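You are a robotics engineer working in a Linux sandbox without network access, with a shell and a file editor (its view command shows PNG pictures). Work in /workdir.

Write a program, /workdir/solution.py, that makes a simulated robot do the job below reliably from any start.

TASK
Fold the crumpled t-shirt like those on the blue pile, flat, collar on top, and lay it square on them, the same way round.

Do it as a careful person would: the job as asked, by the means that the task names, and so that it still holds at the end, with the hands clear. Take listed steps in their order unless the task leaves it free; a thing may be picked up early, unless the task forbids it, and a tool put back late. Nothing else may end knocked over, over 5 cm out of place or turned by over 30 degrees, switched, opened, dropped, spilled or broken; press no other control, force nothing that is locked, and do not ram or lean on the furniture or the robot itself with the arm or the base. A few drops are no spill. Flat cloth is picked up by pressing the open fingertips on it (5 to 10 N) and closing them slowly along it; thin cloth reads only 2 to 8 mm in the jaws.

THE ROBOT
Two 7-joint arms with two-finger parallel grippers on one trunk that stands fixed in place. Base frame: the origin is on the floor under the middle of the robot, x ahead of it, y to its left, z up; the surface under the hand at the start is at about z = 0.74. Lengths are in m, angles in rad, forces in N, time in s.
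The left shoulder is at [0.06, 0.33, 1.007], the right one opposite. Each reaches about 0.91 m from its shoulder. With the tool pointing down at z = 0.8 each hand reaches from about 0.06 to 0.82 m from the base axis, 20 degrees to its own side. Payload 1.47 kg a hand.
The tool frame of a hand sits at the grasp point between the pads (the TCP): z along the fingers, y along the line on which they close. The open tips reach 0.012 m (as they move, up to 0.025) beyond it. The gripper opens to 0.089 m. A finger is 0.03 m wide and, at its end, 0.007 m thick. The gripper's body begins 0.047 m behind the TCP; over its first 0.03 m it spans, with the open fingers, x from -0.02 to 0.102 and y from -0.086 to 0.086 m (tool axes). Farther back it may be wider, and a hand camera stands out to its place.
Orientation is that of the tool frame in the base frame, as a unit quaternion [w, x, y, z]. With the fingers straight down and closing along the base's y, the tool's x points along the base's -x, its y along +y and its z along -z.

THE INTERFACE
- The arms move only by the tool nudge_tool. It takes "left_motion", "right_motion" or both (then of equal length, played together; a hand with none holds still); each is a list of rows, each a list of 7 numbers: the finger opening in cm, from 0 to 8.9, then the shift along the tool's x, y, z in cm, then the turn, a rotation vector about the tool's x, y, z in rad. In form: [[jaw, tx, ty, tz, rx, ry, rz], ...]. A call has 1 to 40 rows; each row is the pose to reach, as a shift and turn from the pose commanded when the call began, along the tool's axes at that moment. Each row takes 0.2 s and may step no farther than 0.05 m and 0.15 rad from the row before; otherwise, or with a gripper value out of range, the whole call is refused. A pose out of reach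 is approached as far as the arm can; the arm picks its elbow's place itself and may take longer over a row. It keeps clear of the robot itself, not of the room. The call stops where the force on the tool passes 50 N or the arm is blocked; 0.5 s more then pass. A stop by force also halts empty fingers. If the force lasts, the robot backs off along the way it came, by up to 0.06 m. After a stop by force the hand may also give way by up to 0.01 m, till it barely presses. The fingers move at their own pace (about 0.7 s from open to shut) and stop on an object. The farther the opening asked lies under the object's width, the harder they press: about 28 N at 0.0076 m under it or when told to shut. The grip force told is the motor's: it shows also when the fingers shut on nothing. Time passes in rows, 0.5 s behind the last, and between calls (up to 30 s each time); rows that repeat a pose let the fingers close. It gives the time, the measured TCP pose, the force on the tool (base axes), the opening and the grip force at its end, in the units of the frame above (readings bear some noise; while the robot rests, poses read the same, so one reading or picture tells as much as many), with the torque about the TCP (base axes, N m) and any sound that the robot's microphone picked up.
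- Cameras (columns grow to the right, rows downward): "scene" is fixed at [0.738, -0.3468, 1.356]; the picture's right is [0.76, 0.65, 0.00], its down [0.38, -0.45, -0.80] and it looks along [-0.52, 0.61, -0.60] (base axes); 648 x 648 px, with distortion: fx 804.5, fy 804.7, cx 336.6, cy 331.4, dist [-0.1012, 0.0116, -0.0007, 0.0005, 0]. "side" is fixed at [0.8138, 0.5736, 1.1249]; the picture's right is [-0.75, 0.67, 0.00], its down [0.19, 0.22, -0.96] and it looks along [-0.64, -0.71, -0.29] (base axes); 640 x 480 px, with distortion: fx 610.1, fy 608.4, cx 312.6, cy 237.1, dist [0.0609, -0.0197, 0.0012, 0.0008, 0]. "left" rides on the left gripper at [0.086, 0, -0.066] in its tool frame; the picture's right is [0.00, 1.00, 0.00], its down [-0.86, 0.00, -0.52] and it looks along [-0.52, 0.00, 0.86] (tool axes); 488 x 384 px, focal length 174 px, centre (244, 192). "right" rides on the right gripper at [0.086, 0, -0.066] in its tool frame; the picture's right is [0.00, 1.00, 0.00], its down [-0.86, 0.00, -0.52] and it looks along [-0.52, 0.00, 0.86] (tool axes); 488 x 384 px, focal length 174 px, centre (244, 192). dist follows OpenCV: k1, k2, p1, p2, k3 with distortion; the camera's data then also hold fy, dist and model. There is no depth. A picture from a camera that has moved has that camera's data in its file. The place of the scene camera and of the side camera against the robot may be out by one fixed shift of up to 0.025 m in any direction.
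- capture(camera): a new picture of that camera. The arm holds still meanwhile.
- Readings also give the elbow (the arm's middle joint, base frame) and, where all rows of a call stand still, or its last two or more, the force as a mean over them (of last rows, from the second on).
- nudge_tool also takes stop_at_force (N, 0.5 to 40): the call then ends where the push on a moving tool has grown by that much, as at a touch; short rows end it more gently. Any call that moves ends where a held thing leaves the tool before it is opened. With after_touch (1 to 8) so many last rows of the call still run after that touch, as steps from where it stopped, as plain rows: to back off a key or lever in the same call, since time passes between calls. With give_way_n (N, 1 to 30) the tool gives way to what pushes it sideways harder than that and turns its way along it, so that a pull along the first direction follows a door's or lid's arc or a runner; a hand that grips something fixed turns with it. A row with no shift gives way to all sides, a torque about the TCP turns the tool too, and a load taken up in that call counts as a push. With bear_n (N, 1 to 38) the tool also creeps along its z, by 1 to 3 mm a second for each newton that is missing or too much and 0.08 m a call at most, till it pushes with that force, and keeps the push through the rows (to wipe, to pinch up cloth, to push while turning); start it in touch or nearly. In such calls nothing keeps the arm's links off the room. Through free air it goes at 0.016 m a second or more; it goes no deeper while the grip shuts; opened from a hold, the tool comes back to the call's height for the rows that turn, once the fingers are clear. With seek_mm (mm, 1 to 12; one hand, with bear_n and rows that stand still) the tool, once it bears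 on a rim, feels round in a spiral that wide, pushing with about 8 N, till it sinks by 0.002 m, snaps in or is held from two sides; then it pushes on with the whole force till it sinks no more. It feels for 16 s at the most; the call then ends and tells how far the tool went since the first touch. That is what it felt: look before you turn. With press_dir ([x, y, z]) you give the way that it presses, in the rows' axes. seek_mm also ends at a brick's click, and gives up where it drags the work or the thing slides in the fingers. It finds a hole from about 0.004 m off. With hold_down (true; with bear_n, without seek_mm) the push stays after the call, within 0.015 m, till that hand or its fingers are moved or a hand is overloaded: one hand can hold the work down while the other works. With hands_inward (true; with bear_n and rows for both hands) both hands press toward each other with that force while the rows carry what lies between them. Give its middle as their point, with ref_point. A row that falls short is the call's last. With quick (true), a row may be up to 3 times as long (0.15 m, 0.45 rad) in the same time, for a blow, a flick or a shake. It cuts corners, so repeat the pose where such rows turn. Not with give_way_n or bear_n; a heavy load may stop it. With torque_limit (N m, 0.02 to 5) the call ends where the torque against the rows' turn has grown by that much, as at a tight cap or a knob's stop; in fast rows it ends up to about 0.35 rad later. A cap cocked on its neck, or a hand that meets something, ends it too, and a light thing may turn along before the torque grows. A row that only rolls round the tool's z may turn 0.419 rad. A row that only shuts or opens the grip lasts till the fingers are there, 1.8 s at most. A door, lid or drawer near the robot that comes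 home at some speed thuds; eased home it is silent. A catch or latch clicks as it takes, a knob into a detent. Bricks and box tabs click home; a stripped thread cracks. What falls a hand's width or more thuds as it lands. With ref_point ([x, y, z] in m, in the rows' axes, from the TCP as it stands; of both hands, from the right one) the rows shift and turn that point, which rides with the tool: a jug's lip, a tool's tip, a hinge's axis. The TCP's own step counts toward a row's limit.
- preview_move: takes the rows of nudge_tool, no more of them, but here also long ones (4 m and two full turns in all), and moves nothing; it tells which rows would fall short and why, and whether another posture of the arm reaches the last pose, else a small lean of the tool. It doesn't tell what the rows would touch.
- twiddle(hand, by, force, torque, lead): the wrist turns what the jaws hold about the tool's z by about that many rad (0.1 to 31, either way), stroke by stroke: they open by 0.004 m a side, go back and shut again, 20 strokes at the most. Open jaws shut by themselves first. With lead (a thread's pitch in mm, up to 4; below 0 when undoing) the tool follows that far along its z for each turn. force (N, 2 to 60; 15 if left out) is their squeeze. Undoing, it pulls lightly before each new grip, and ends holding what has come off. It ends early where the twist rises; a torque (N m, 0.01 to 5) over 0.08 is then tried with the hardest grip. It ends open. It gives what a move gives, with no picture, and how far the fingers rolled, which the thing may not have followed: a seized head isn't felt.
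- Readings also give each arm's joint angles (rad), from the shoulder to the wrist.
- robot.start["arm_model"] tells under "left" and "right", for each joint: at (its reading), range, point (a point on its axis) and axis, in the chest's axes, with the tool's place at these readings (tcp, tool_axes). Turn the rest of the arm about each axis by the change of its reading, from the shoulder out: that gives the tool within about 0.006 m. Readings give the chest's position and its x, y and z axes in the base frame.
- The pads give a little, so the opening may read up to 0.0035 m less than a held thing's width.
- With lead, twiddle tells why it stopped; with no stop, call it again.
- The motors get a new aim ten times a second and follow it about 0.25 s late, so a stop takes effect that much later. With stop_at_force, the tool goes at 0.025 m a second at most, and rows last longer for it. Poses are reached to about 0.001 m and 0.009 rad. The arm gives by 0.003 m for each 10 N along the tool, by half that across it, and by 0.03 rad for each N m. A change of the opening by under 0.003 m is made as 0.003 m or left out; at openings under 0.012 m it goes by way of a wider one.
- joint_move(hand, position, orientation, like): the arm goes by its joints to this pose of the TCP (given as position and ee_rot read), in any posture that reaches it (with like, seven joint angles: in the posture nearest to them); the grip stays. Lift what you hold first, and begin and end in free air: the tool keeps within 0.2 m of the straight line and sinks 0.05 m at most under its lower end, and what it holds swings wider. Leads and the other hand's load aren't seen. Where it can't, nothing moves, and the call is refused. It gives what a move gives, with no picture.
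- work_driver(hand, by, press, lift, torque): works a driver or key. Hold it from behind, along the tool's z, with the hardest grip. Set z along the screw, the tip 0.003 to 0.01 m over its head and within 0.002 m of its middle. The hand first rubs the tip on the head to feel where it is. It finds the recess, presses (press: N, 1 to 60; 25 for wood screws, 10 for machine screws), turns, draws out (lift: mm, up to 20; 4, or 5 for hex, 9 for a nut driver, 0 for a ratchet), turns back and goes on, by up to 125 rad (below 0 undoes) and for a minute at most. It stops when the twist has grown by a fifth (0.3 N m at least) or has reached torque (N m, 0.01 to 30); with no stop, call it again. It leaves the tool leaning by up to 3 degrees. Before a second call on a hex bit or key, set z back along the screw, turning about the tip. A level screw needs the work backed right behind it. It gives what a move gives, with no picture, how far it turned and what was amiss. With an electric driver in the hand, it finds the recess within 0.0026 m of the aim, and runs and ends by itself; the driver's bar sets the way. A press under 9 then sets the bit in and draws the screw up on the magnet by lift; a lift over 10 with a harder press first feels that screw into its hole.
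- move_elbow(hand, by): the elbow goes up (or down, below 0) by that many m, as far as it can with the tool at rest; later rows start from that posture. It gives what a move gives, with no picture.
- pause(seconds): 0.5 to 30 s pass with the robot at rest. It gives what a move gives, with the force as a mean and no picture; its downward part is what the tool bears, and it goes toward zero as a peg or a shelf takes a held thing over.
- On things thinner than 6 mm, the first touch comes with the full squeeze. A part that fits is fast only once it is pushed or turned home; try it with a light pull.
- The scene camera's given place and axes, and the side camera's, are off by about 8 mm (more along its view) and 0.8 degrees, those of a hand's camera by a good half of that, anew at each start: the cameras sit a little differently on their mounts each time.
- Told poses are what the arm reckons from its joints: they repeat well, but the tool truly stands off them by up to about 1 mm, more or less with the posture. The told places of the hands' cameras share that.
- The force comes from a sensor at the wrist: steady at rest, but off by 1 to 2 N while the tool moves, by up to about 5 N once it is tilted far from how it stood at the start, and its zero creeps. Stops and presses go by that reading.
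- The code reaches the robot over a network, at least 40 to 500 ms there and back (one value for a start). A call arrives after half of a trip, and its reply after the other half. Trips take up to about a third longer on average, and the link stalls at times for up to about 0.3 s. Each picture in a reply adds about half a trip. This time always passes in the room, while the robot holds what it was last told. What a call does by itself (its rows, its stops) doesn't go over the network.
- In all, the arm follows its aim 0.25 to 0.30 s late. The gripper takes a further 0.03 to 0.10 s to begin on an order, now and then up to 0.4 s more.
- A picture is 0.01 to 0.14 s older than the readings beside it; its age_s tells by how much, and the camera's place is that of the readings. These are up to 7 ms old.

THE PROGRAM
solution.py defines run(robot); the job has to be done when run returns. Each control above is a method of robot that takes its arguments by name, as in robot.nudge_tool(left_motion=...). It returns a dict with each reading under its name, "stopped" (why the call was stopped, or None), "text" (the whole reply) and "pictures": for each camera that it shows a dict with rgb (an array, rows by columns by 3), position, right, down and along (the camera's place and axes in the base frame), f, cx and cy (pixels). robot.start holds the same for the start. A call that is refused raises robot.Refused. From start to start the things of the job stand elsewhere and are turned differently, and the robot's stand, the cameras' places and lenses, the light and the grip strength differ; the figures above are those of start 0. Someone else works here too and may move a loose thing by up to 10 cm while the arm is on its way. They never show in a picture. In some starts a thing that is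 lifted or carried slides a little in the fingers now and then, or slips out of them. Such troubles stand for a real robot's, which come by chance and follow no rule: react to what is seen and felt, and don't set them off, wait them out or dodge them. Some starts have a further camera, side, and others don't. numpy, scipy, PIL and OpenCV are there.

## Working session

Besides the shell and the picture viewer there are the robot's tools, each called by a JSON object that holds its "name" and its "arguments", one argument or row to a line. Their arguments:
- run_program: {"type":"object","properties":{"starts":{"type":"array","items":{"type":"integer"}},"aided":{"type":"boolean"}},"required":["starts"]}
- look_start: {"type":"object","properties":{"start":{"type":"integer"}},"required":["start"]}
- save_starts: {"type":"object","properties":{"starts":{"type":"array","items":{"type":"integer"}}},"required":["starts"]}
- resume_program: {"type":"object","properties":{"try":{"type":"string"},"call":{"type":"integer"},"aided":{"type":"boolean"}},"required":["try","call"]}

Start 0 reads:
time: 0.0
left_position: [0.3802, 0.2643, 1.0669]
left_ee_rot: [0.0, -0.001, 1.0, 0.0]
left_contact_force: [0.0, 0.0, 0.0]
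left_moment: [0.0, 0.0, 0.0]
left_opening: 0.0887
left_grasp_force: 0.0
left_joint angles: [0.592, -0.546, -0.291, 2.234, -0.15, 1.438, -2.78]
left_elbow: [-0.0219, 0.4029, 1.283]
right_position: [0.3721, -0.1221, 1.0746]
right_ee_rot: [0.0, -0.001, 1.0, 0.0]
right_contact_force: [0.0, 0.0, 0.0]
right_moment: [0.0, 0.0, 0.0]
right_opening: 0.0887
right_grasp_force: 0.0
right_joint angles: [1.077, -0.387, -0.396, 2.082, -0.148, 1.421, -2.414]
right_elbow: [0.0469, -0.3979, 1.297]
chest position: [0.0, -0.0001, 1.0069]
chest axes: [[1.0, 0.0004, 0.0], [-0.0004, 1.0, 0.0], [0.0, 0.0, 1.0]]
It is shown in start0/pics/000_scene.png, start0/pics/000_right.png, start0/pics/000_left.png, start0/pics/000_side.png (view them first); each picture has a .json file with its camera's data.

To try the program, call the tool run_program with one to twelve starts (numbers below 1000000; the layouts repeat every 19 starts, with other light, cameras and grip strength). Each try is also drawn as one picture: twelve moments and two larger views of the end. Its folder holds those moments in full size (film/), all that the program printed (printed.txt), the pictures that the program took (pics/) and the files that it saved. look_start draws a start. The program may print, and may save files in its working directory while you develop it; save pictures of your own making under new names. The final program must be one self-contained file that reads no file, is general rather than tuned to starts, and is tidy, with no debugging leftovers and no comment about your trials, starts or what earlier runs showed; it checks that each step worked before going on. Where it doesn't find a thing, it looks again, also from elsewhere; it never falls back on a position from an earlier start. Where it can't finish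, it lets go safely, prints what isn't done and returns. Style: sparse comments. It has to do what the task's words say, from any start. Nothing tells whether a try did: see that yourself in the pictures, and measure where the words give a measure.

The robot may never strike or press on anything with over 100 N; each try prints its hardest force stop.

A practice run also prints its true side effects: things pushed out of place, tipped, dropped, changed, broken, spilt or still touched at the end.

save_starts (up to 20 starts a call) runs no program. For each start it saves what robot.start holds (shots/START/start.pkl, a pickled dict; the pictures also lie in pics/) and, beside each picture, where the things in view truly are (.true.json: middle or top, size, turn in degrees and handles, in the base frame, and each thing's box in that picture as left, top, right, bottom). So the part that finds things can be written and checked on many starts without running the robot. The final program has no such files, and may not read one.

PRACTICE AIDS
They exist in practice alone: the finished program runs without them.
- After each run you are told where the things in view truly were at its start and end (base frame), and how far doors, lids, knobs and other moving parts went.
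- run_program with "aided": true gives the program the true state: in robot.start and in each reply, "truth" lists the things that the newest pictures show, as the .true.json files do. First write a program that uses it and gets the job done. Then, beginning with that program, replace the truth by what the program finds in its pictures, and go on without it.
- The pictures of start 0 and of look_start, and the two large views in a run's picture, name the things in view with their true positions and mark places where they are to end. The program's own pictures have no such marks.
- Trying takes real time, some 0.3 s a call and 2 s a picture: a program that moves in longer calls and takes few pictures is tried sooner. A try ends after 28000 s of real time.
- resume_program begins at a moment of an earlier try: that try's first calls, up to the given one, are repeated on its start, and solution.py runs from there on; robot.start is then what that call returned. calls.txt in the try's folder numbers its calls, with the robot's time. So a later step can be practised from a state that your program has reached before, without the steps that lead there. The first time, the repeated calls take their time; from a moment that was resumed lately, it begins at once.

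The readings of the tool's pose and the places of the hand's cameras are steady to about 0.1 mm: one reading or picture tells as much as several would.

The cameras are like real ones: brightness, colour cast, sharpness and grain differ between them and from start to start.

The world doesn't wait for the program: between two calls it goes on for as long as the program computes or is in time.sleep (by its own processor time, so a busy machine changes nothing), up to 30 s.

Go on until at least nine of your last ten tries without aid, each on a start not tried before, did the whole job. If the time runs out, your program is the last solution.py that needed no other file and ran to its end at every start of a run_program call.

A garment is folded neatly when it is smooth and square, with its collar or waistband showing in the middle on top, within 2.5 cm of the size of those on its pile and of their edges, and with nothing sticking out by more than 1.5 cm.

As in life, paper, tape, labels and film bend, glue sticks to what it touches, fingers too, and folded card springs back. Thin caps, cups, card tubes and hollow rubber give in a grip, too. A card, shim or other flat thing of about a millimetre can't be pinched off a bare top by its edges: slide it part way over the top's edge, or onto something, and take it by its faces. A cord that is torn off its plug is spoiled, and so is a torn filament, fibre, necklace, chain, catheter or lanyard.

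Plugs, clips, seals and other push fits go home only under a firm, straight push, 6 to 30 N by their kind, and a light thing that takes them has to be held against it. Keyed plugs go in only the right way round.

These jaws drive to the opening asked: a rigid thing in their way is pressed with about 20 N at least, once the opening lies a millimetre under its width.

```bash
cd /workdir; ls -laR . | head -60; nproc; free -g; python3 -c "import sys; print(sys.version)"; pip list 2>/dev/null
```

```text
.:
total 16
drwxr-xr-x  4 agent agent 4096 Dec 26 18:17 .
drwxr-xr-x 22 root  root  4096 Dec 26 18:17 ..
drwxr-xr-x  2 agent agent 4096 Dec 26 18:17 pics
drwxr-xr-x  3 agent agent 4096 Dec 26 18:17 start0

./pics:
total 8
drwxr-xr-x 2 agent agent 4096 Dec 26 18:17 .
drwxr-xr-x 4 agent agent 4096 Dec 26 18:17 ..

./start0:
total 12
drwxr-xr-x 3 agent agent 4096 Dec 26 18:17 .
drwxr-xr-x 4 agent agent 4096 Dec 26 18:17 ..
drwxr-xr-x 2 agent agent 4096 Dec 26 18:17 pics

./start0/pics:
total 1272
drwxr-xr-x 2 agent agent   4096 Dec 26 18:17 .
drwxr-xr-x 3 agent agent   4096 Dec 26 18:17 ..
-rw-r--r-- 1 agent agent    192 Jan  1  1970 000_left.json
-rw-r--r-- 1 agent agent 206516 Jan  1  1970 000_left.png
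-rw-r--r-- 1 agent agent    195 Jan  1  1970 000_right.json
-rw-r--r-- 1 agent agent 264717 Jan  1  1970 000_right.png
-rw-r--r-- 1 agent agent    275 Jan  1  1970 000_scene.json
-rw-r--r-- 1 agent agent 456941 Jan  1  1970 000_scene.png
-rw-r--r-- 1 agent agent    276 Jan  1  1970 000_side.json
-rw-r--r-- 1 agent agent 340442 Jan  1  1970 000_side.png
2
               total        used        free      shared  buff/cache   available
Mem:               3           0           3           0           0           3
Swap:              0           0           0
3.13.15 (main, Aug  5 2026, 12:25:43) [GCC 15.3.0]
```

View /workdir/start0/pics/000_scene.png

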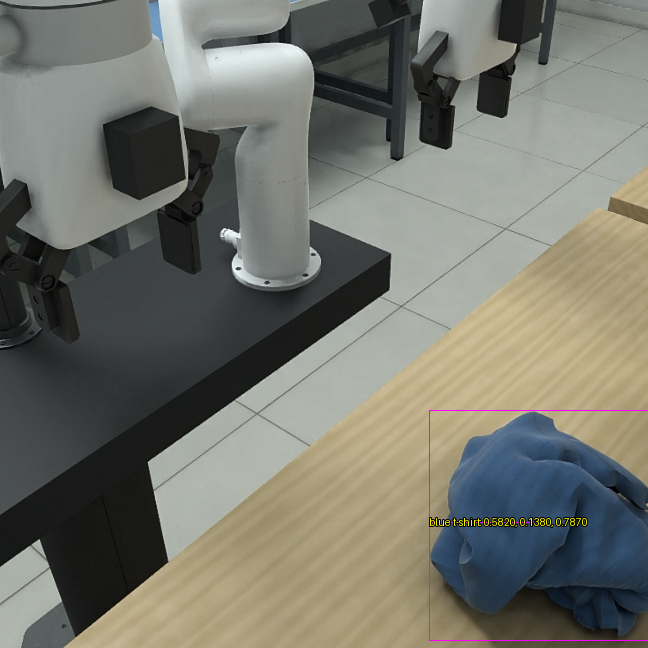

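View /workdir/start0/pics/000_right.png

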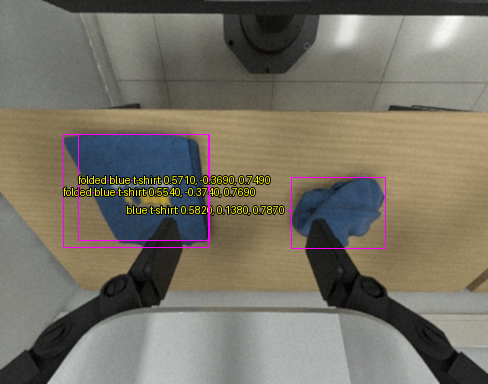

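View /workdir/start0/pics/000_left.png

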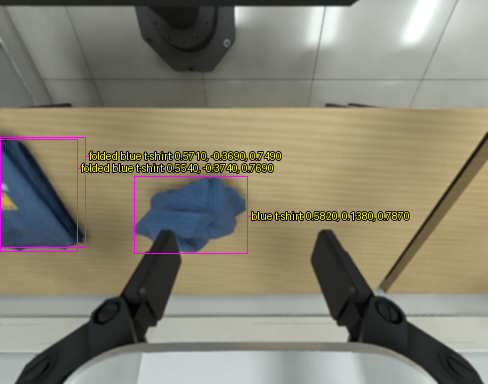

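View /workdir/start0/pics/000_side.png

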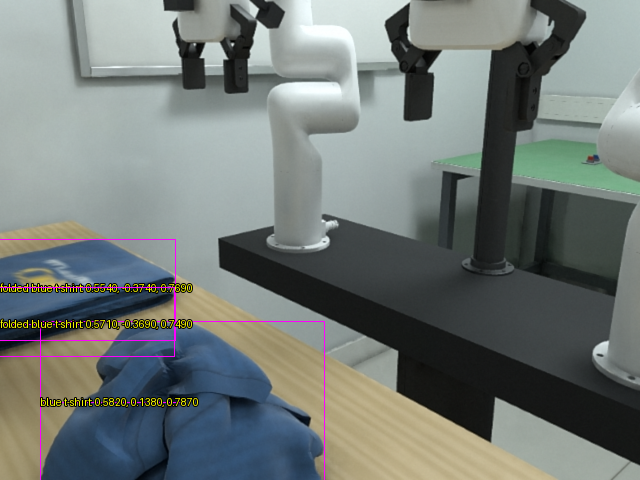

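{"name": "save_starts", "arguments": {
  "starts": [0,1,2,3,4,5,6,7,8,9,10,11,12,13,14,15,16,17,18]
}}

```text
shots/0: start.pkl, pics/000_scene.true.json, pics/000_right.true.json, pics/000_left.true.json, pics/000_side.true.json
shots/1: start.pkl, pics/000_scene.true.json, pics/000_right.true.json, pics/000_left.true.json, pics/000_side.true.json
shots/2: start.pkl, pics/000_scene.true.json, pics/000_right.true.json, pics/000_left.true.json, pics/000_side.true.json
shots/3: start.pkl, pics/000_scene.true.json, pics/000_right.true.json, pics/000_left.true.json, pics/000_side.true.json
shots/4: start.pkl, pics/000_scene.true.json, pics/000_right.true.json, pics/000_left.true.json, pics/000_side.true.json
shots/5: start.pkl, pics/000_scene.true.json, pics/000_right.true.json, pics/000_left.true.json, pics/000_side.true.json
shots/6: start.pkl, pics/000_scene.true.json, pics/000_right.true.json, pics/000_left.true.json, pics/000_side.true.json
shots/7: start.pkl, pics/000_scene.true.json, pics/000_right.true.json, pics/000_left.true.json, pics/000_side.true.json
shots/8: start.pkl, pics/000_scene.true.json, pics/000_right.true.json, pics/000_left.true.json, pics/000_side.true.json
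shots/9: start.pkl, pics/000_scene.true.json, pics/000_right.true.json, pics/000_left.true.json, pics/000_side.true.json
shots/10: start.pkl, pics/000_scene.true.json, pics/000_right.true.json, pics/000_left.true.json, pics/000_side.true.json
shots/11: start.pkl, pics/000_scene.true.json, pics/000_right.true.json, pics/000_left.true.json, pics/000_side.true.json
shots/12: start.pkl, pics/000_scene.true.json, pics/000_right.true.json, pics/000_left.true.json, pics/000_side.true.json
shots/13: start.pkl, pics/000_scene.true.json, pics/000_right.true.json, pics/000_left.true.json, pics/000_side.true.json
shots/14: start.pkl, pics/000_scene.true.json, pics/000_right.true.json, pics/000_left.true.json, pics/000_side.true.json
shots/15: start.pkl, pics/000_scene.true.json, pics/000_right.true.json, pics/000_left.true.json, pics/000_side.true.json
shots/16: start.pkl, pics/000_scene.true.json, pics/000_right.true.json, pics/000_left.true.json, pics/000_side.true.json
shots/17: start.pkl, pics/000_scene.true.json, pics/000_right.true.json, pics/000_left.true.json, pics/000_side.true.json
shots/18: start.pkl, pics/000_scene.true.json, pics/000_right.true.json, pics/000_left.true.json, pics/000_side.true.json
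```

```bash
cd /workdir; python3 -c "
import pickle, json, numpy as np
s=pickle.load(open('shots/0/start.pkl','rb'))
for k,v in s.items():
    if k=='pictures':
        for c,p in v.items(): print(c,{a:(b if a!='rgb' else b.shape) for a,b in p.items()})
    else: print(k, v)
print(open('shots/0/pics/000_right.true.json').read())
"
for i in $(seq 0 18); do python3 - <<EOF
import json,pickle,glob
s=pickle.load(open('shots/$i/start.pkl','rb'))
print($i, s['left_position'], s['right_position'], s['chest position'], s['chest axes'][0])
seen={}
for f in glob.glob('shots/$i/pics/*.true.json'):
    d=json.load(open(f))
    for t in (d if isinstance(d,list) else d.get('things',d)):
        t=dict(t); t.pop('box',None); seen[json.dumps(t)]=1
for k in seen: print('   ',k)
EOF
done
```

```text
stopped None
text time: 0.0
left_position: [0.3802, 0.2643, 1.0669]
left_ee_rot: [0.0, -0.001, 1.0, 0.0]
left_contact_force: [0.0, 0.0, 0.0]
left_moment: [0.0, 0.0, 0.0]
left_opening: 0.0887
left_grasp_force: 0.0
left_joint angles: [0.592, -0.546, -0.291, 2.234, -0.15, 1.438, -2.78]
left_elbow: [-0.0219, 0.4029, 1.283]
right_position: [0.3721, -0.1221, 1.0746]
right_ee_rot: [0.0, -0.001, 1.0, 0.0]
right_contact_force: [0.0, 0.0, 0.0]
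right_moment: [0.0, 0.0, 0.0]
right_opening: 0.0887
right_grasp_force: 0.0
right_joint angles: [1.077, -0.387, -0.396, 2.082, -0.148, 1.421, -2.414]
right_elbow: [0.0469, -0.3979, 1.297]
chest position: [0.0, -0.0001, 1.0069]
chest axes: [[1.0, 0.0004, 0.0], [-0.0004, 1.0, 0.0], [0.0, 0.0, 1.0]]
time 0.0
left_position [0.3802, 0.2643, 1.0669]
left_ee_rot [0.0, -0.001, 1.0, 0.0]
left_contact_force [0.0, 0.0, 0.0]
left_moment [0.0, 0.0, 0.0]
left_opening 0.0887
left_grasp_force 0.0
left_joint angles [0.592, -0.546, -0.291, 2.234, -0.15, 1.438, -2.78]
left_elbow [-0.0219, 0.4029, 1.283]
right_position [0.3721, -0.1221, 1.0746]
right_ee_rot [0.0, -0.001, 1.0, 0.0]
right_contact_force [0.0, 0.0, 0.0]
right_moment [0.0, 0.0, 0.0]
right_opening 0.0887
right_grasp_force 0.0
right_joint angles [1.077, -0.387, -0.396, 2.082, -0.148, 1.421, -2.414]
right_elbow [0.0469, -0.3979, 1.297]
chest position [0.0, -0.0001, 1.0069]
chest axes [[1.0, 0.0004, 0.0], [-0.0004, 1.0, 0.0], [0.0, 0.0, 1.0]]
scene {'position': array([ 0.738 , -0.3468,  1.356 ]), 'right': array([0.7631, 0.6463, 0.    ]), 'down': array([ 0.3848, -0.4544, -0.8034]), 'along': array([-0.5192,  0.6131, -0.5954]), 'f': 804.5, 'cx': 336.6, 'cy': 331.4, 'fy': 804.7, 'dist': array([-0.1012,  0.0116, -0.0007,  0.0005,  0.    ]), 'model': 'radial', 'age_s': 0.036, 'rgb': (648, 648, 3)}
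right {'position': array([ 0.286 , -0.1218,  1.1409]), 'right': array([2.e-04, 1.e+00, 7.e-04]), 'down': array([ 8.553e-01, -5.000e-04,  5.182e-01]), 'along': array([ 5.182e-01,  5.000e-04, -8.553e-01]), 'f': 173.5, 'cx': 244.0, 'cy': 192.0, 'age_s': 0.045, 'rgb': (384, 488, 3)}
left {'position': array([0.2934, 0.2645, 1.1326]), 'right': array([-2.e-04,  1.e+00,  3.e-04]), 'down': array([0.8558, 0.    , 0.5172]), 'along': array([ 5.172e-01,  3.000e-04, -8.558e-01]), 'f': 173.5, 'cx': 244.0, 'cy': 192.0, 'age_s': 0.036, 'rgb': (384, 488, 3)}
side {'position': array([0.8138, 0.5736, 1.1249]), 'right': array([-0.7455,  0.6665,  0.    ]), 'down': array([ 0.1943,  0.2173, -0.9566]), 'along': array([-0.6375, -0.7132, -0.2915]), 'f': 610.1, 'cx': 312.6, 'cy': 237.1, 'fy': 608.4, 'dist': array([ 0.0609, -0.0197,  0.0012,  0.0008,  0.    ]), 'model': 'radial', 'age_s': 0.047, 'rgb': (480, 640, 3)}
arm_model {'left': {'at': [0.59079, -0.54611, -0.2913, 2.23332, -0.15097, 1.43728, -2.78031], 'range': [[-3.05433, 3.05433], [-2.02458, 2.05949], [-3.05433, 3.05433], [-0.05236, 3.15905], [-3.05433, 3.05433], [-1.65806, 3.10669], [-3.05433, 3.05433]], 'point': [[0.06, 0.33, 0.0], [0.06, 0.33, 0.0], [-0.0664, 0.4148, 0.2504], [-0.0223, 0.4034, 0.2765], [0.309, 0.291, 0.3068], [0.309, 0.291, 0.3068], [0.3801, 0.2642, 0.2098]], 'axis': [[0.0, 0.0, -1.0], [0.557, 0.8305, 0.0], [0.4314, -0.2893, -0.8545], [0.3298, 0.9322, -0.1491], [-0.9274, 0.3495, 0.1333], [0.3526, 0.9358, -0.0001], [0.0002, 0.0, 1.0]], 'slides': [False, False, False, False, False, False, False], 'tcp': [0.3801, 0.2642, 0.06], 'tool_axes': [[-1.0, -0.0009, 0.0002], [-0.0009, 1.0, 0.0], [-0.0002, 0.0, -1.0]]}, 'right': {'at': [1.07669, -0.38834, -0.39636, 2.08235, -0.14853, 1.4207, -2.41309], 'range': [[-3.05433, 3.05433],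 [-2.02458, 2.05949], [-3.05433, 3.05433], [-0.05236, 3.15905], [-3.05433, 3.05433], [-1.65806, 3.10669], [-3.05433, 3.05433]], 'point': [[0.06, -0.33, 0.0], [0.06, -0.33, 0.0], [0.0074, -0.4277, 0.2712], [0.0465, -0.3978, 0.2895], [0.3152, -0.1731, 0.3144], [0.3152, -0.1731, 0.3144], [0.3719, -0.1224, 0.2175]], 'axis': [[0.0, 0.0, 1.0], [-0.8804, 0.4742, 0.0], [-0.1795, -0.3333, 0.9256], [-0.6427, 0.7521, 0.1462], [0.7373, 0.659, -0.1486], [-0.6664, 0.7456, -0.0001], [0.0008, 0.0005, -1.0]], 'slides': [False, False, False, False, False, False, False], 'tcp': [0.372, -0.1223, 0.0677], 'tool_axes': [[-1.0, -0.001, -0.0008], [-0.001, 1.0, 0.0005], [0.0008, 0.0005, -1.0]]}}
{"time_s": 0.0, "things": [{"name": "blue t-shirt", "centre": [0.582, 0.138, 0.787], "corners": [[0.482, 0.208, 0.758], [0.569, 0.01, 0.826], [0.684, 0.077, 0.766], [0.585, 0.271, 0.742]], "top_z": 0.869, "own_corners": [[0.658, 0.099, 0.741], [0.637, 0.147, 0.741], [0.549, 0.258, 0.741], [0.653, 0.21, 0.741]], "lies_open": 0.12, "neck": [0.602, 0.146, 0.838], "box": [291, 177, 385, 248]}, {"name": "folded blue t-shirt", "centre": [0.554, -0.374, 0.769], "size": [0.286, 0.372, 0.02], "yaw": -89.0, "tilt": 0, "foot_top_z": [0.76, 0.779], "box": [63, 134, 208, 247]}, {"name": "folded blue t-shirt", "centre": [0.571, -0.369, 0.749], "size": [0.286, 0.372, 0.02], "yaw": -91.0, "tilt": 0, "foot_top_z": [0.736, 0.762], "box": [78, 134, 209, 240]}]}
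0 [0.3802, 0.2643, 1.0669] [0.3721, -0.1221, 1.0746] [0.0, -0.0001, 1.0069] [1.0, 0.0004, 0.0]
    {"name": "blue t-shirt", "centre": [0.582, 0.138, 0.787], "corners": [[0.482, 0.208, 0.758], [0.569, 0.01, 0.826], [0.684, 0.077, 0.766], [0.585, 0.271, 0.742]], "top_z": 0.869, "own_corners": [[0.658, 0.099, 0.741], [0.637, 0.147, 0.741], [0.549, 0.258, 0.741], [0.653, 0.21, 0.741]], "lies_open": 0.12, "neck": [0.602, 0.146, 0.838]}
    {"name": "folded blue t-shirt", "centre": [0.554, -0.374, 0.769], "size": [0.286, 0.372, 0.02], "yaw": -89.0, "tilt": 0, "foot_top_z": [0.76, 0.779]}
    {"name": "folded blue t-shirt", "centre": [0.571, -0.369, 0.749], "size": [0.286, 0.372, 0.02], "yaw": -91.0, "tilt": 0, "foot_top_z": [0.736, 0.762]}
1 [0.3894, 0.3705, 1.0485] [0.4626, 0.0177, 1.0371] [-0.0002, -0.0001, 1.007] [1.0, 0.0004, 0.0]
    {"name": "blue t-shirt", "centre": [0.471, 0.232, 0.787], "corners": [[0.356, 0.27, 0.758], [0.496, 0.106, 0.826], [0.587, 0.203, 0.766], [0.436, 0.361, 0.742]], "top_z": 0.869, "own_corners": [[0.555, 0.217, 0.741], [0.522, 0.257, 0.741], [0.405, 0.338, 0.741], [0.519, 0.322, 0.741]], "lies_open": 0.12, "neck": [0.488, 0.246, 0.838]}
    {"name": "folded blue t-shirt", "centre": [0.454, -0.274, 0.769], "size": [0.286, 0.372, 0.02], "yaw": -89.0, "tilt": 0, "foot_top_z": [0.76, 0.779]}
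    {"name": "folded blue t-shirt", "centre": [0.471, -0.269, 0.749], "size": [0.286, 0.372, 0.02], "yaw": -91.0, "tilt": 0, "foot_top_z": [0.736, 0.762]}
2 [0.438, 0.1499, 1.0423] [0.3952, -0.2408, 1.0528] [0.0, 0.0, 1.007] [1.0, 0.0004, 0.0]
    {"name": "blue t-shirt", "centre": [0.397, -0.071, 0.787], "corners": [[0.305, 0.009, 0.758], [0.37, -0.197, 0.826], [0.492, -0.142, 0.766], [0.414, 0.062, 0.742]], "top_z": 0.869, "own_corners": [[0.468, -0.117, 0.741], [0.453, -0.068, 0.741], [0.377, 0.053, 0.741], [0.475, -0.006, 0.741]], "lies_open": 0.12, "neck": [0.417, -0.065, 0.838]}
    {"name": "folded blue t-shirt", "centre": [0.404, -0.524, 0.769], "size": [0.286, 0.372, 0.02], "yaw": -89.0, "tilt": 0, "foot_top_z": [0.76, 0.779]}
    {"name": "folded blue t-shirt", "centre": [0.421, -0.519, 0.749], "size": [0.286, 0.372, 0.02], "yaw": -91.0, "tilt": 0, "foot_top_z": [0.736, 0.762]}
3 [0.4487, 0.3307, 1.0445] [0.3738, -0.1175, 1.0932] [0.0, -0.0, 1.007] [1.0, 0.0004, 0.0]
    {"name": "blue t-shirt", "centre": [0.546, 0.077, 0.787], "corners": [[0.445, 0.144, 0.758], [0.535, -0.052, 0.826], [0.65, 0.018, 0.766], [0.546, 0.21, 0.742]], "top_z": 0.869, "own_corners": [[0.622, 0.04, 0.741], [0.601, 0.087, 0.741], [0.511, 0.197, 0.741], [0.615, 0.15, 0.741]], "lies_open": 0.12, "neck": [0.566, 0.085, 0.838]}
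4 [0.4843, 0.0909, 1.0923] [0.3673, -0.2815, 1.1127] [0.0001, 0.0001, 1.0071] [1.0, 0.0004, 0.0]
    {"name": "blue t-shirt", "centre": [0.593, -0.148, 0.787], "corners": [[0.526, -0.047, 0.758], [0.533, -0.262, 0.826], [0.666, -0.243, 0.766], [0.645, -0.025, 0.742]], "top_z": 0.869, "own_corners": [[0.649, -0.212, 0.741], [0.648, -0.16, 0.741], [0.607, -0.024, 0.741], [0.685, -0.107, 0.741]], "lies_open": 0.12, "neck": [0.614, -0.148, 0.838]}
5 [0.4341, 0.4805, 1.0616] [0.3914, 0.0111, 1.1143] [-0.0, 0.0001, 1.0072] [1.0, 0.0004, 0.0]
    {"name": "blue t-shirt", "centre": [0.591, 0.223, 0.787], "corners": [[0.476, 0.262, 0.758], [0.615, 0.097, 0.826], [0.707, 0.194, 0.766], [0.556, 0.352, 0.742]], "top_z": 0.869, "own_corners": [[0.675, 0.208, 0.741], [0.642, 0.248, 0.741], [0.526, 0.33, 0.741], [0.639, 0.313, 0.741]], "lies_open": 0.12, "neck": [0.608, 0.237, 0.838]}
6 [0.4594, 0.0516, 0.9957] [0.34, -0.3127, 1.1254] [0.0, 0.0, 1.007] [1.0, 0.0004, 0.0]
    {"name": "blue t-shirt", "centre": [0.447, -0.18, 0.787], "corners": [[0.367, -0.088, 0.758], [0.403, -0.301, 0.826], [0.531, -0.264, 0.766], [0.482, -0.051, 0.742]], "top_z": 0.869, "own_corners": [[0.511, -0.236, 0.741], [0.503, -0.185, 0.741], [0.444, -0.055, 0.741], [0.533, -0.127, 0.741]], "lies_open": 0.12, "neck": [0.468, -0.177, 0.838]}
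7 [0.3631, 0.1454, 1.0969] [0.3677, -0.1344, 1.0894] [0.0001, 0.0002, 1.0067] [1.0, 0.0004, 0.0]
    {"name": "blue t-shirt", "centre": [0.48, -0.046, 0.787], "corners": [[0.389, 0.035, 0.758], [0.452, -0.172, 0.826], [0.575, -0.118, 0.766], [0.498, 0.086, 0.742]], "top_z": 0.869, "own_corners": [[0.551, -0.093, 0.741], [0.536, -0.043, 0.741], [0.461, 0.078, 0.741], [0.558, 0.018, 0.741]], "lies_open": 0.12, "neck": [0.5, -0.04, 0.838]}
8 [0.4608, -0.0467, 0.996] [0.4206, -0.4846, 1.1134] [-0.0001, -0.0001, 1.0071] [1.0, 0.0004, 0.0]
    {"name": "blue t-shirt", "centre": [0.47, -0.309, 0.787], "corners": [[0.37, -0.24, 0.758], [0.458, -0.438, 0.826], [0.573, -0.37, 0.766], [0.472, -0.176, 0.742]], "top_z": 0.869, "own_corners": [[0.546, -0.347, 0.741], [0.526, -0.3, 0.741], [0.436, -0.189, 0.741], [0.54, -0.236, 0.741]], "lies_open": 0.12, "neck": [0.49, -0.301, 0.838]}
    {"name": "folded blue t-shirt", "centre": [0.454, -0.724, 0.769], "size": [0.286, 0.372, 0.02], "yaw": -89.0, "tilt": 0, "foot_top_z": [0.76, 0.779]}
    {"name": "folded blue t-shirt", "centre": [0.471, -0.719, 0.749], "size": [0.286, 0.372, 0.02], "yaw": -91.0, "tilt": 0, "foot_top_z": [0.736, 0.762]}
9 [0.4566, -0.0758, 1.0393] [0.3551, -0.5339, 1.119] [0.0001, -0.0, 1.0071] [1.0, 0.0, 0.0]
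    {"name": "blue t-shirt", "centre": [0.436, -0.358, 0.787], "corners": [[0.326, -0.307, 0.758], [0.446, -0.487, 0.826], [0.548, -0.401, 0.766], [0.416, -0.227, 0.742]], "top_z": 0.869, "own_corners": [[0.517, -0.383, 0.741], [0.489, -0.34, 0.741], [0.383, -0.245, 0.741], [0.494, -0.275, 0.741]], "lies_open": 0.12, "neck": [0.454, -0.347, 0.838]}
    {"name": "folded blue t-shirt", "centre": [0.454, -0.774, 0.769], "size": [0.286, 0.372, 0.02], "yaw": -89.0, "tilt": 0, "foot_top_z": [0.76, 0.779]}
    {"name": "folded blue t-shirt", "centre": [0.471, -0.769, 0.749], "size": [0.286, 0.372, 0.02], "yaw": -91.0, "tilt": 0, "foot_top_z": [0.736, 0.762]}
10 [0.3772, 0.1041, 1.0854] [0.4263, -0.2519, 1.126] [-0.0001, -0.0, 1.0072] [1.0, 0.0004, 0.0]
    {"name": "blue t-shirt", "centre": [0.547, 0.007, 0.787], "corners": [[0.454, 0.085, 0.758], [0.522, -0.119, 0.826], [0.644, -0.063, 0.766], [0.561, 0.14, 0.742]], "top_z": 0.869, "own_corners": [[0.619, -0.038, 0.741], [0.603, 0.011, 0.741], [0.525, 0.13, 0.741], [0.624, 0.073, 0.741]], "lies_open": 0.12, "neck": [0.567, 0.013, 0.838]}
11 [0.463, -0.0003, 1.0568] [0.3977, -0.4908, 1.1063] [0.0002, 0.0002, 1.007] [1.0, 0.0004, 0.0]
    {"name": "blue t-shirt", "centre": [0.46, -0.259, 0.787], "corners": [[0.382, -0.166, 0.758], [0.414, -0.379, 0.826], [0.543, -0.344, 0.766], [0.497, -0.131, 0.742]], "top_z": 0.869, "own_corners": [[0.523, -0.316, 0.741], [0.516, -0.265, 0.741], [0.459, -0.134, 0.741], [0.547, -0.207, 0.741]], "lies_open": 0.12, "neck": [0.481, -0.256, 0.838]}
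    {"name": "folded blue t-shirt", "centre": [0.454, -0.674, 0.769], "size": [0.286, 0.372, 0.02], "yaw": -89.0, "tilt": 0, "foot_top_z": [0.76, 0.779]}
    {"name": "folded blue t-shirt", "centre": [0.471, -0.669, 0.749], "size": [0.286, 0.372, 0.02], "yaw": -91.0, "tilt": 0, "foot_top_z": [0.736, 0.762]}
12 [0.4613, -0.0392, 0.9959] [0.42, -0.4692, 1.0749] [0.0, 0.0001, 1.0069] [1.0, 0.0004, 0.0]
    {"name": "blue t-shirt", "centre": [0.387, -0.222, 0.787], "corners": [[0.295, -0.143, 0.758], [0.361, -0.348, 0.826], [0.483, -0.293, 0.766], [0.403, -0.089, 0.742]], "top_z": 0.869, "own_corners": [[0.458, -0.268, 0.741], [0.443, -0.218, 0.741], [0.366, -0.099, 0.741], [0.465, -0.157, 0.741]], "lies_open": 0.12, "neck": [0.407, -0.216, 0.838]}
    {"name": "folded blue t-shirt", "centre": [0.454, -0.674, 0.769], "size": [0.286, 0.372, 0.02], "yaw": -89.0, "tilt": 0, "foot_top_z": [0.76, 0.779]}
    {"name": "folded blue t-shirt", "centre": [0.471, -0.669, 0.749], "size": [0.286, 0.372, 0.02], "yaw": -91.0, "tilt": 0, "foot_top_z": [0.736, 0.762]}
13 [0.3721, 0.1225, 1.1061] [0.4059, -0.2236, 1.0319] [-0.0, -0.0001, 1.0072] [1.0, 0.0004, 0.0]
    {"name": "blue t-shirt", "centre": [0.39, -0.115, 0.787], "corners": [[0.327, -0.228, 0.826], [0.46, -0.212, 0.766], [0.445, 0.006, 0.742], [0.326, -0.012, 0.758]], "top_z": 0.869, "own_corners": [[0.444, -0.181, 0.741], [0.445, -0.129, 0.741], [0.408, 0.008, 0.741], [0.484, -0.077, 0.741]], "lies_open": 0.12, "neck": [0.411, -0.116, 0.838]}
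    {"name": "folded blue t-shirt", "centre": [0.404, -0.524, 0.769], "size": [0.286, 0.372, 0.02], "yaw": -89.0, "tilt": 0, "foot_top_z": [0.76, 0.779]}
    {"name": "folded blue t-shirt", "centre": [0.421, -0.519, 0.749], "size": [0.286, 0.372, 0.02], "yaw": -91.0, "tilt": 0, "foot_top_z": [0.736, 0.762]}
14 [0.4625, -0.0156, 1.0305] [0.4465, -0.465, 1.1079] [0.0001, 0.0, 1.0069] [1.0, 0.0004, 0.0]
    {"name": "blue t-shirt", "centre": [0.516, -0.257, 0.787], "corners": [[0.421, -0.181, 0.758], [0.494, -0.384, 0.826], [0.614, -0.324, 0.766], [0.527, -0.124, 0.742]], "top_z": 0.869, "own_corners": [[0.589, -0.3, 0.741], [0.572, -0.252, 0.741], [0.491, -0.134, 0.741], [0.591, -0.189, 0.741]], "lies_open": 0.12, "neck": [0.536, -0.25, 0.838]}
    {"name": "folded blue t-shirt", "centre": [0.504, -0.674, 0.769], "size": [0.286, 0.372, 0.02], "yaw": -89.0, "tilt": 0, "foot_top_z": [0.76, 0.779]}
    {"name": "folded blue t-shirt", "centre": [0.521, -0.669, 0.749], "size": [0.286, 0.372, 0.02], "yaw": -91.0, "tilt": 0, "foot_top_z": [0.736, 0.762]}
15 [0.4141, 0.2067, 1.0167] [0.4054, -0.2233, 1.073] [0.0001, -0.0, 1.007] [1.0, 0.0004, 0.0]
    {"name": "blue t-shirt", "centre": [0.496, -0.052, 0.787], "corners": [[0.425, -0.159, 0.826], [0.558, -0.153, 0.766], [0.56, 0.065, 0.742], [0.44, 0.056, 0.758]], "top_z": 0.869, "own_corners": [[0.545, -0.121, 0.741], [0.549, -0.07, 0.741], [0.523, 0.07, 0.741], [0.592, -0.021, 0.741]], "lies_open": 0.12, "neck": [0.517, -0.054, 0.838]}
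    {"name": "folded blue t-shirt", "centre": [0.454, -0.474, 0.769], "size": [0.286, 0.372, 0.02], "yaw": -89.0, "tilt": 0, "foot_top_z": [0.76, 0.779]}
    {"name": "folded blue t-shirt", "centre": [0.471, -0.469, 0.749], "size": [0.286, 0.372, 0.02], "yaw": -91.0, "tilt": 0, "foot_top_z": [0.736, 0.762]}
16 [0.4615, -0.0322, 0.9957] [0.4235, -0.4807, 1.0707] [-0.0002, -0.0001, 1.007] [1.0, 0.0, 0.0]
    {"name": "blue t-shirt", "centre": [0.448, -0.16, 0.787], "corners": [[0.367, -0.069, 0.758], [0.404, -0.282, 0.826], [0.533, -0.244, 0.766], [0.482, -0.031, 0.742]], "top_z": 0.869, "own_corners": [[0.512, -0.216, 0.741], [0.504, -0.165, 0.741], [0.445, -0.035, 0.741], [0.534, -0.107, 0.741]], "lies_open": 0.12, "neck": [0.469, -0.157, 0.838]}
    {"name": "folded blue t-shirt", "centre": [0.404, -0.674, 0.769], "size": [0.286, 0.372, 0.02], "yaw": -89.0, "tilt": 0, "foot_top_z": [0.76, 0.779]}
    {"name": "folded blue t-shirt", "centre": [0.421, -0.669, 0.749], "size": [0.286, 0.372, 0.02], "yaw": -91.0, "tilt": 0, "foot_top_z": [0.736, 0.762]}
17 [0.3441, 0.5138, 1.0803] [0.3869, 0.0615, 1.0574] [-0.0002, 0.0, 1.007] [1.0, 0.0, 0.0]
    {"name": "blue t-shirt", "centre": [0.349, 0.5, 0.787], "corners": [[0.284, 0.389, 0.826], [0.417, 0.402, 0.766], [0.407, 0.62, 0.742], [0.287, 0.605, 0.758]], "top_z": 0.869, "own_corners": [[0.402, 0.433, 0.741], [0.403, 0.485, 0.741], [0.369, 0.623, 0.741], [0.443, 0.536, 0.741]], "lies_open": 0.12, "neck": [0.37, 0.499, 0.838]}
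    {"name": "folded blue t-shirt", "centre": [0.404, -0.024, 0.769], "size": [0.286, 0.372, 0.02], "yaw": -89.0, "tilt": 0, "foot_top_z": [0.76, 0.779]}
    {"name": "folded blue t-shirt", "centre": [0.421, -0.019, 0.749], "size": [0.286, 0.372, 0.02], "yaw": -91.0, "tilt": 0, "foot_top_z": [0.736, 0.762]}
18 [0.4523, 0.281, 1.0273] [0.4337, -0.1619, 1.0244] [0.0001, -0.0, 1.0069] [1.0, 0.0004, 0.0]
    {"name": "blue t-shirt", "centre": [0.462, -0.008, 0.787], "corners": [[0.385, -0.111, 0.826], [0.518, -0.114, 0.766], [0.533, 0.104, 0.742], [0.413, 0.103, 0.758]], "top_z": 0.869, "own_corners": [[0.507, -0.081, 0.741], [0.514, -0.03, 0.741], [0.496, 0.112, 0.741], [0.56, 0.017, 0.741]], "lies_open": 0.12, "neck": [0.483, -0.012, 0.838]}
    {"name": "folded blue t-shirt", "centre": [0.504, -0.424, 0.769], "size": [0.286, 0.372, 0.02], "yaw": -89.0, "tilt": 0, "foot_top_z": [0.76, 0.779]}
    {"name": "folded blue t-shirt", "centre": [0.521, -0.419, 0.749], "size": [0.286, 0.372, 0.02], "yaw": -91.0, "tilt": 0, "foot_top_z": [0.736, 0.762]}
```

```bash
cd /workdir; mkdir -p viz; cat > viz/montage.py <<'EOF'
import pickle, numpy as np, cv2
from PIL import Image
for name, rng in (('a',range(0,7)),('b',range(7,13)),('c',range(13,19))):
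    rows=[]
    for i in rng:
        s=pickle.load(open(f'shots/{i}/start.pkl','rb'))
        ims=[]
        for c in ('right','left','scene','side'):
            if c in s['pictures']:
                im=s['pictures'][c]['rgb']
                h=270; w=int(im.shape[1]*h/im.shape[0])
                im=cv2.resize(im,(w,h),interpolation=cv2.INTER_AREA).copy()
                cv2.putText(im,f'{i} {c}',(3,15),0,0.5,(255,0,0),1)
                ims.append(im)
        r=np.hstack(ims); r=np.pad(r,((0,0),(0,max(0,1400-r.shape[1])),(0,0)))[:,:1400]
        rows.append(r)
    Image.fromarray(np.vstack(rows)).save(f'viz/starts_{name}.png')
EOF
python3 viz/montage.py
python3 - <<EOF
import pickle
for i in range(19):
    s=pickle.load(open(f'shots/{i}/start.pkl','rb'))
    print(i,[(c,p['rgb'].shape,p['f'],p['position'].round(2).tolist(),p['along'].round(2).tolist()) for c,p in s['pictures'].items()])
EOF
```

```text
0 [('scene', (648, 648, 3), 804.5, [0.74, -0.35, 1.36], [-0.52, 0.61, -0.6]), ('right', (384, 488, 3), 173.5, [0.29, -0.12, 1.14], [0.52, 0.0, -0.86]), ('left', (384, 488, 3), 173.5, [0.29, 0.26, 1.13], [0.52, 0.0, -0.86]), ('side', (480, 640, 3), 610.1, [0.81, 0.57, 1.12], [-0.64, -0.71, -0.29])]
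1 [('scene', (648, 648, 3), 785.6, [0.73, 0.4, 1.43], [-0.58, -0.36, -0.73]), ('right', (384, 488, 3), 173.5, [0.38, 0.02, 1.1], [0.52, -0.0, -0.86]), ('left', (384, 488, 3), 173.5, [0.3, 0.37, 1.11], [0.52, -0.0, -0.86]), ('side', (480, 640, 3), 641.3, [0.2, -0.4, 1.16], [0.27, 0.92, -0.27])]
2 [('scene', (648, 648, 3), 804.5, [0.02, -0.33, 1.51], [0.51, 0.43, -0.74]), ('right', (384, 488, 3), 173.5, [0.31, -0.24, 1.12], [0.52, -0.0, -0.85]), ('left', (384, 488, 3), 173.5, [0.35, 0.15, 1.11], [0.52, 0.0, -0.86]), ('side', (480, 640, 3), 641.3, [0.13, 0.56, 1.2], [0.31, -0.9, -0.31])]
3 [('scene', (648, 648, 3), 711.5, [0.88, -0.17, 1.38], [-0.68, 0.36, -0.64]), ('right', (384, 488, 3), 173.5, [0.29, -0.12, 1.16], [0.52, 0.0, -0.86]), ('left', (384, 488, 3), 173.5, [0.36, 0.33, 1.11], [0.52, 0.0, -0.86]), ('side', (480, 640, 3), 641.3, [0.04, 0.63, 1.16], [0.6, -0.76, -0.25])]
4 [('scene', (648, 648, 3), 796.8, [0.74, -0.42, 1.46], [-0.47, 0.44, -0.76]), ('right', (384, 488, 3), 173.5, [0.28, -0.28, 1.18], [0.52, 0.0, -0.86]), ('left', (384, 488, 3), 173.5, [0.4, 0.09, 1.16], [0.52, 0.0, -0.86]), ('side', (480, 640, 3), 641.3, [0.83, 0.41, 1.16], [-0.57, -0.76, -0.3])]
5 [('scene', (648, 648, 3), 804.5, [0.65, 0.68, 1.47], [-0.34, -0.66, -0.67]), ('right', (384, 488, 3), 173.5, [0.31, 0.01, 1.18], [0.52, -0.0, -0.86]), ('left', (384, 488, 3), 173.5, [0.35, 0.48, 1.13], [0.52, 0.0, -0.86]), ('side', (480, 640, 3), 641.3, [0.82, -0.34, 1.08], [-0.59, 0.79, -0.18])]
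6 [('scene', (648, 648, 3), 804.5, [-0.09, -0.43, 1.33], [0.73, 0.42, -0.54]), ('right', (384, 488, 3), 173.5, [0.25, -0.31, 1.19], [0.52, -0.0, -0.86]), ('left', (384, 488, 3), 173.5, [0.37, 0.05, 1.06], [0.52, -0.0, -0.86]), ('side', (480, 640, 3), 641.3, [0.81, 0.77, 1.11], [-0.44, -0.89, -0.14])]
7 [('scene', (648, 648, 3), 789.5, [0.75, -0.06, 1.45], [-0.63, 0.1, -0.77]), ('right', (384, 488, 3), 173.5, [0.28, -0.13, 1.16], [0.52, -0.0, -0.86]), ('left', (384, 488, 3), 173.5, [0.28, 0.15, 1.16], [0.52, -0.0, -0.86]), ('side', (480, 640, 3), 641.3, [0.8, 0.45, 1.07], [-0.69, -0.7, -0.16])]
8 [('scene', (648, 648, 3), 804.5, [0.79, -0.89, 1.66], [-0.38, 0.63, -0.67]), ('right', (384, 488, 3), 173.5, [0.33, -0.48, 1.18], [0.52, 0.0, -0.86]), ('left', (384, 488, 3), 173.5, [0.37, -0.05, 1.06], [0.52, 0.0, -0.86]), ('side', (480, 640, 3), 641.3, [0.26, -0.93, 1.14], [0.14, 0.96, -0.25])]
9 [('scene', (648, 648, 3), 644.7, [0.77, -0.26, 1.51], [-0.61, -0.06, -0.79]), ('right', (384, 488, 3), 173.5, [0.27, -0.53, 1.19], [0.52, 0.0, -0.86]), ('left', (384, 488, 3), 173.5, [0.37, -0.08, 1.1], [0.52, 0.0, -0.86]), ('side', (480, 640, 3), 641.3, [-0.14, -0.78, 1.1], [0.72, 0.67, -0.18])]
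10 [('scene', (648, 648, 3), 804.5, [0.76, -0.3, 1.46], [-0.59, 0.32, -0.74]), ('right', (384, 488, 3), 173.5, [0.34, -0.25, 1.19], [0.52, -0.0, -0.85]), ('left', (384, 488, 3), 173.5, [0.29, 0.1, 1.15], [0.52, 0.0, -0.86]), ('side', (480, 640, 3), 614.9, [0.77, 0.43, 1.16], [-0.58, -0.74, -0.35])]
11 [('scene', (648, 648, 3), 583.1, [0.76, -0.27, 1.53], [-0.59, 0.04, -0.8]), ('right', (384, 488, 3), 173.5, [0.31, -0.49, 1.17], [0.52, 0.0, -0.86]), ('left', (384, 488, 3), 173.5, [0.38, -0.0, 1.12], [0.52, 0.0, -0.86]), ('side', (480, 640, 3), 641.3, [0.78, -0.79, 1.07], [-0.59, 0.79, -0.17])]
12 [('scene', (648, 648, 3), 761.7, [0.7, -0.49, 1.47], [-0.55, 0.42, -0.72]), ('right', (384, 488, 3), 173.5, [0.33, -0.47, 1.14], [0.52, 0.0, -0.86]), ('left', (384, 488, 3), 173.5, [0.37, -0.04, 1.06], [0.52, 0.0, -0.85]), ('side', (480, 640, 3), 641.3, [0.12, -0.86, 1.13], [0.37, 0.9, -0.22])]
13 [('scene', (648, 648, 3), 804.5, [-0.09, -0.44, 1.35], [0.62, 0.58, -0.53]), ('right', (384, 488, 3), 173.5, [0.32, -0.22, 1.1], [0.52, -0.0, -0.86]), ('left', (384, 488, 3), 173.5, [0.29, 0.12, 1.17], [0.52, 0.0, -0.86]), ('side', (480, 640, 3), 641.3, [0.67, 0.46, 1.12], [-0.56, -0.8, -0.23])]
14 [('scene', (648, 648, 3), 700.7, [0.83, -0.46, 1.44], [-0.65, 0.32, -0.69]), ('right', (384, 488, 3), 173.5, [0.36, -0.47, 1.17], [0.52, -0.0, -0.86]), ('left', (384, 488, 3), 173.5, [0.38, -0.02, 1.1], [0.52, -0.0, -0.86]), ('side', (480, 640, 3), 641.3, [-0.01, -0.78, 1.13], [0.61, 0.76, -0.22])]
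15 [('scene', (648, 648, 3), 738.7, [0.76, -0.23, 1.43], [-0.6, 0.32, -0.73]), ('right', (384, 488, 3), 173.5, [0.32, -0.22, 1.14], [0.52, 0.0, -0.86]), ('left', (384, 488, 3), 173.5, [0.33, 0.21, 1.08], [0.52, 0.0, -0.86]), ('side', (480, 640, 3), 641.3, [0.1, -0.6, 1.13], [0.38, 0.89, -0.24])]
16 [('scene', (648, 648, 3), 804.5, [0.24, -0.85, 1.31], [0.14, 0.89, -0.43]), ('right', (384, 488, 3), 173.5, [0.34, -0.48, 1.14], [0.52, -0.0, -0.86]), ('left', (384, 488, 3), 173.5, [0.37, -0.03, 1.06], [0.52, -0.0, -0.86]), ('side', (480, 640, 3), 641.3, [0.25, 0.39, 1.19], [0.13, -0.93, -0.35])]
17 [('scene', (648, 648, 3), 650.5, [0.75, 0.41, 1.48], [-0.63, -0.17, -0.76]), ('right', (384, 488, 3), 173.5, [0.3, 0.06, 1.12], [0.52, 0.0, -0.86]), ('left', (384, 488, 3), 173.5, [0.26, 0.51, 1.15], [0.52, 0.0, -0.86]), ('side', (480, 640, 3), 605.4, [0.62, 0.88, 1.14], [-0.51, -0.8, -0.32])]
18 [('scene', (648, 648, 3), 658.2, [0.77, 0.12, 1.48], [-0.62, -0.1, -0.78]), ('right', (384, 488, 3), 173.5, [0.35, -0.16, 1.09], [0.52, -0.0, -0.86]), ('left', (384, 488, 3), 173.5, [0.37, 0.28, 1.09], [0.52, -0.0, -0.86]), ('side', (480, 640, 3), 641.3, [0.74, -0.48, 1.07], [-0.53, 0.83, -0.19])]
```

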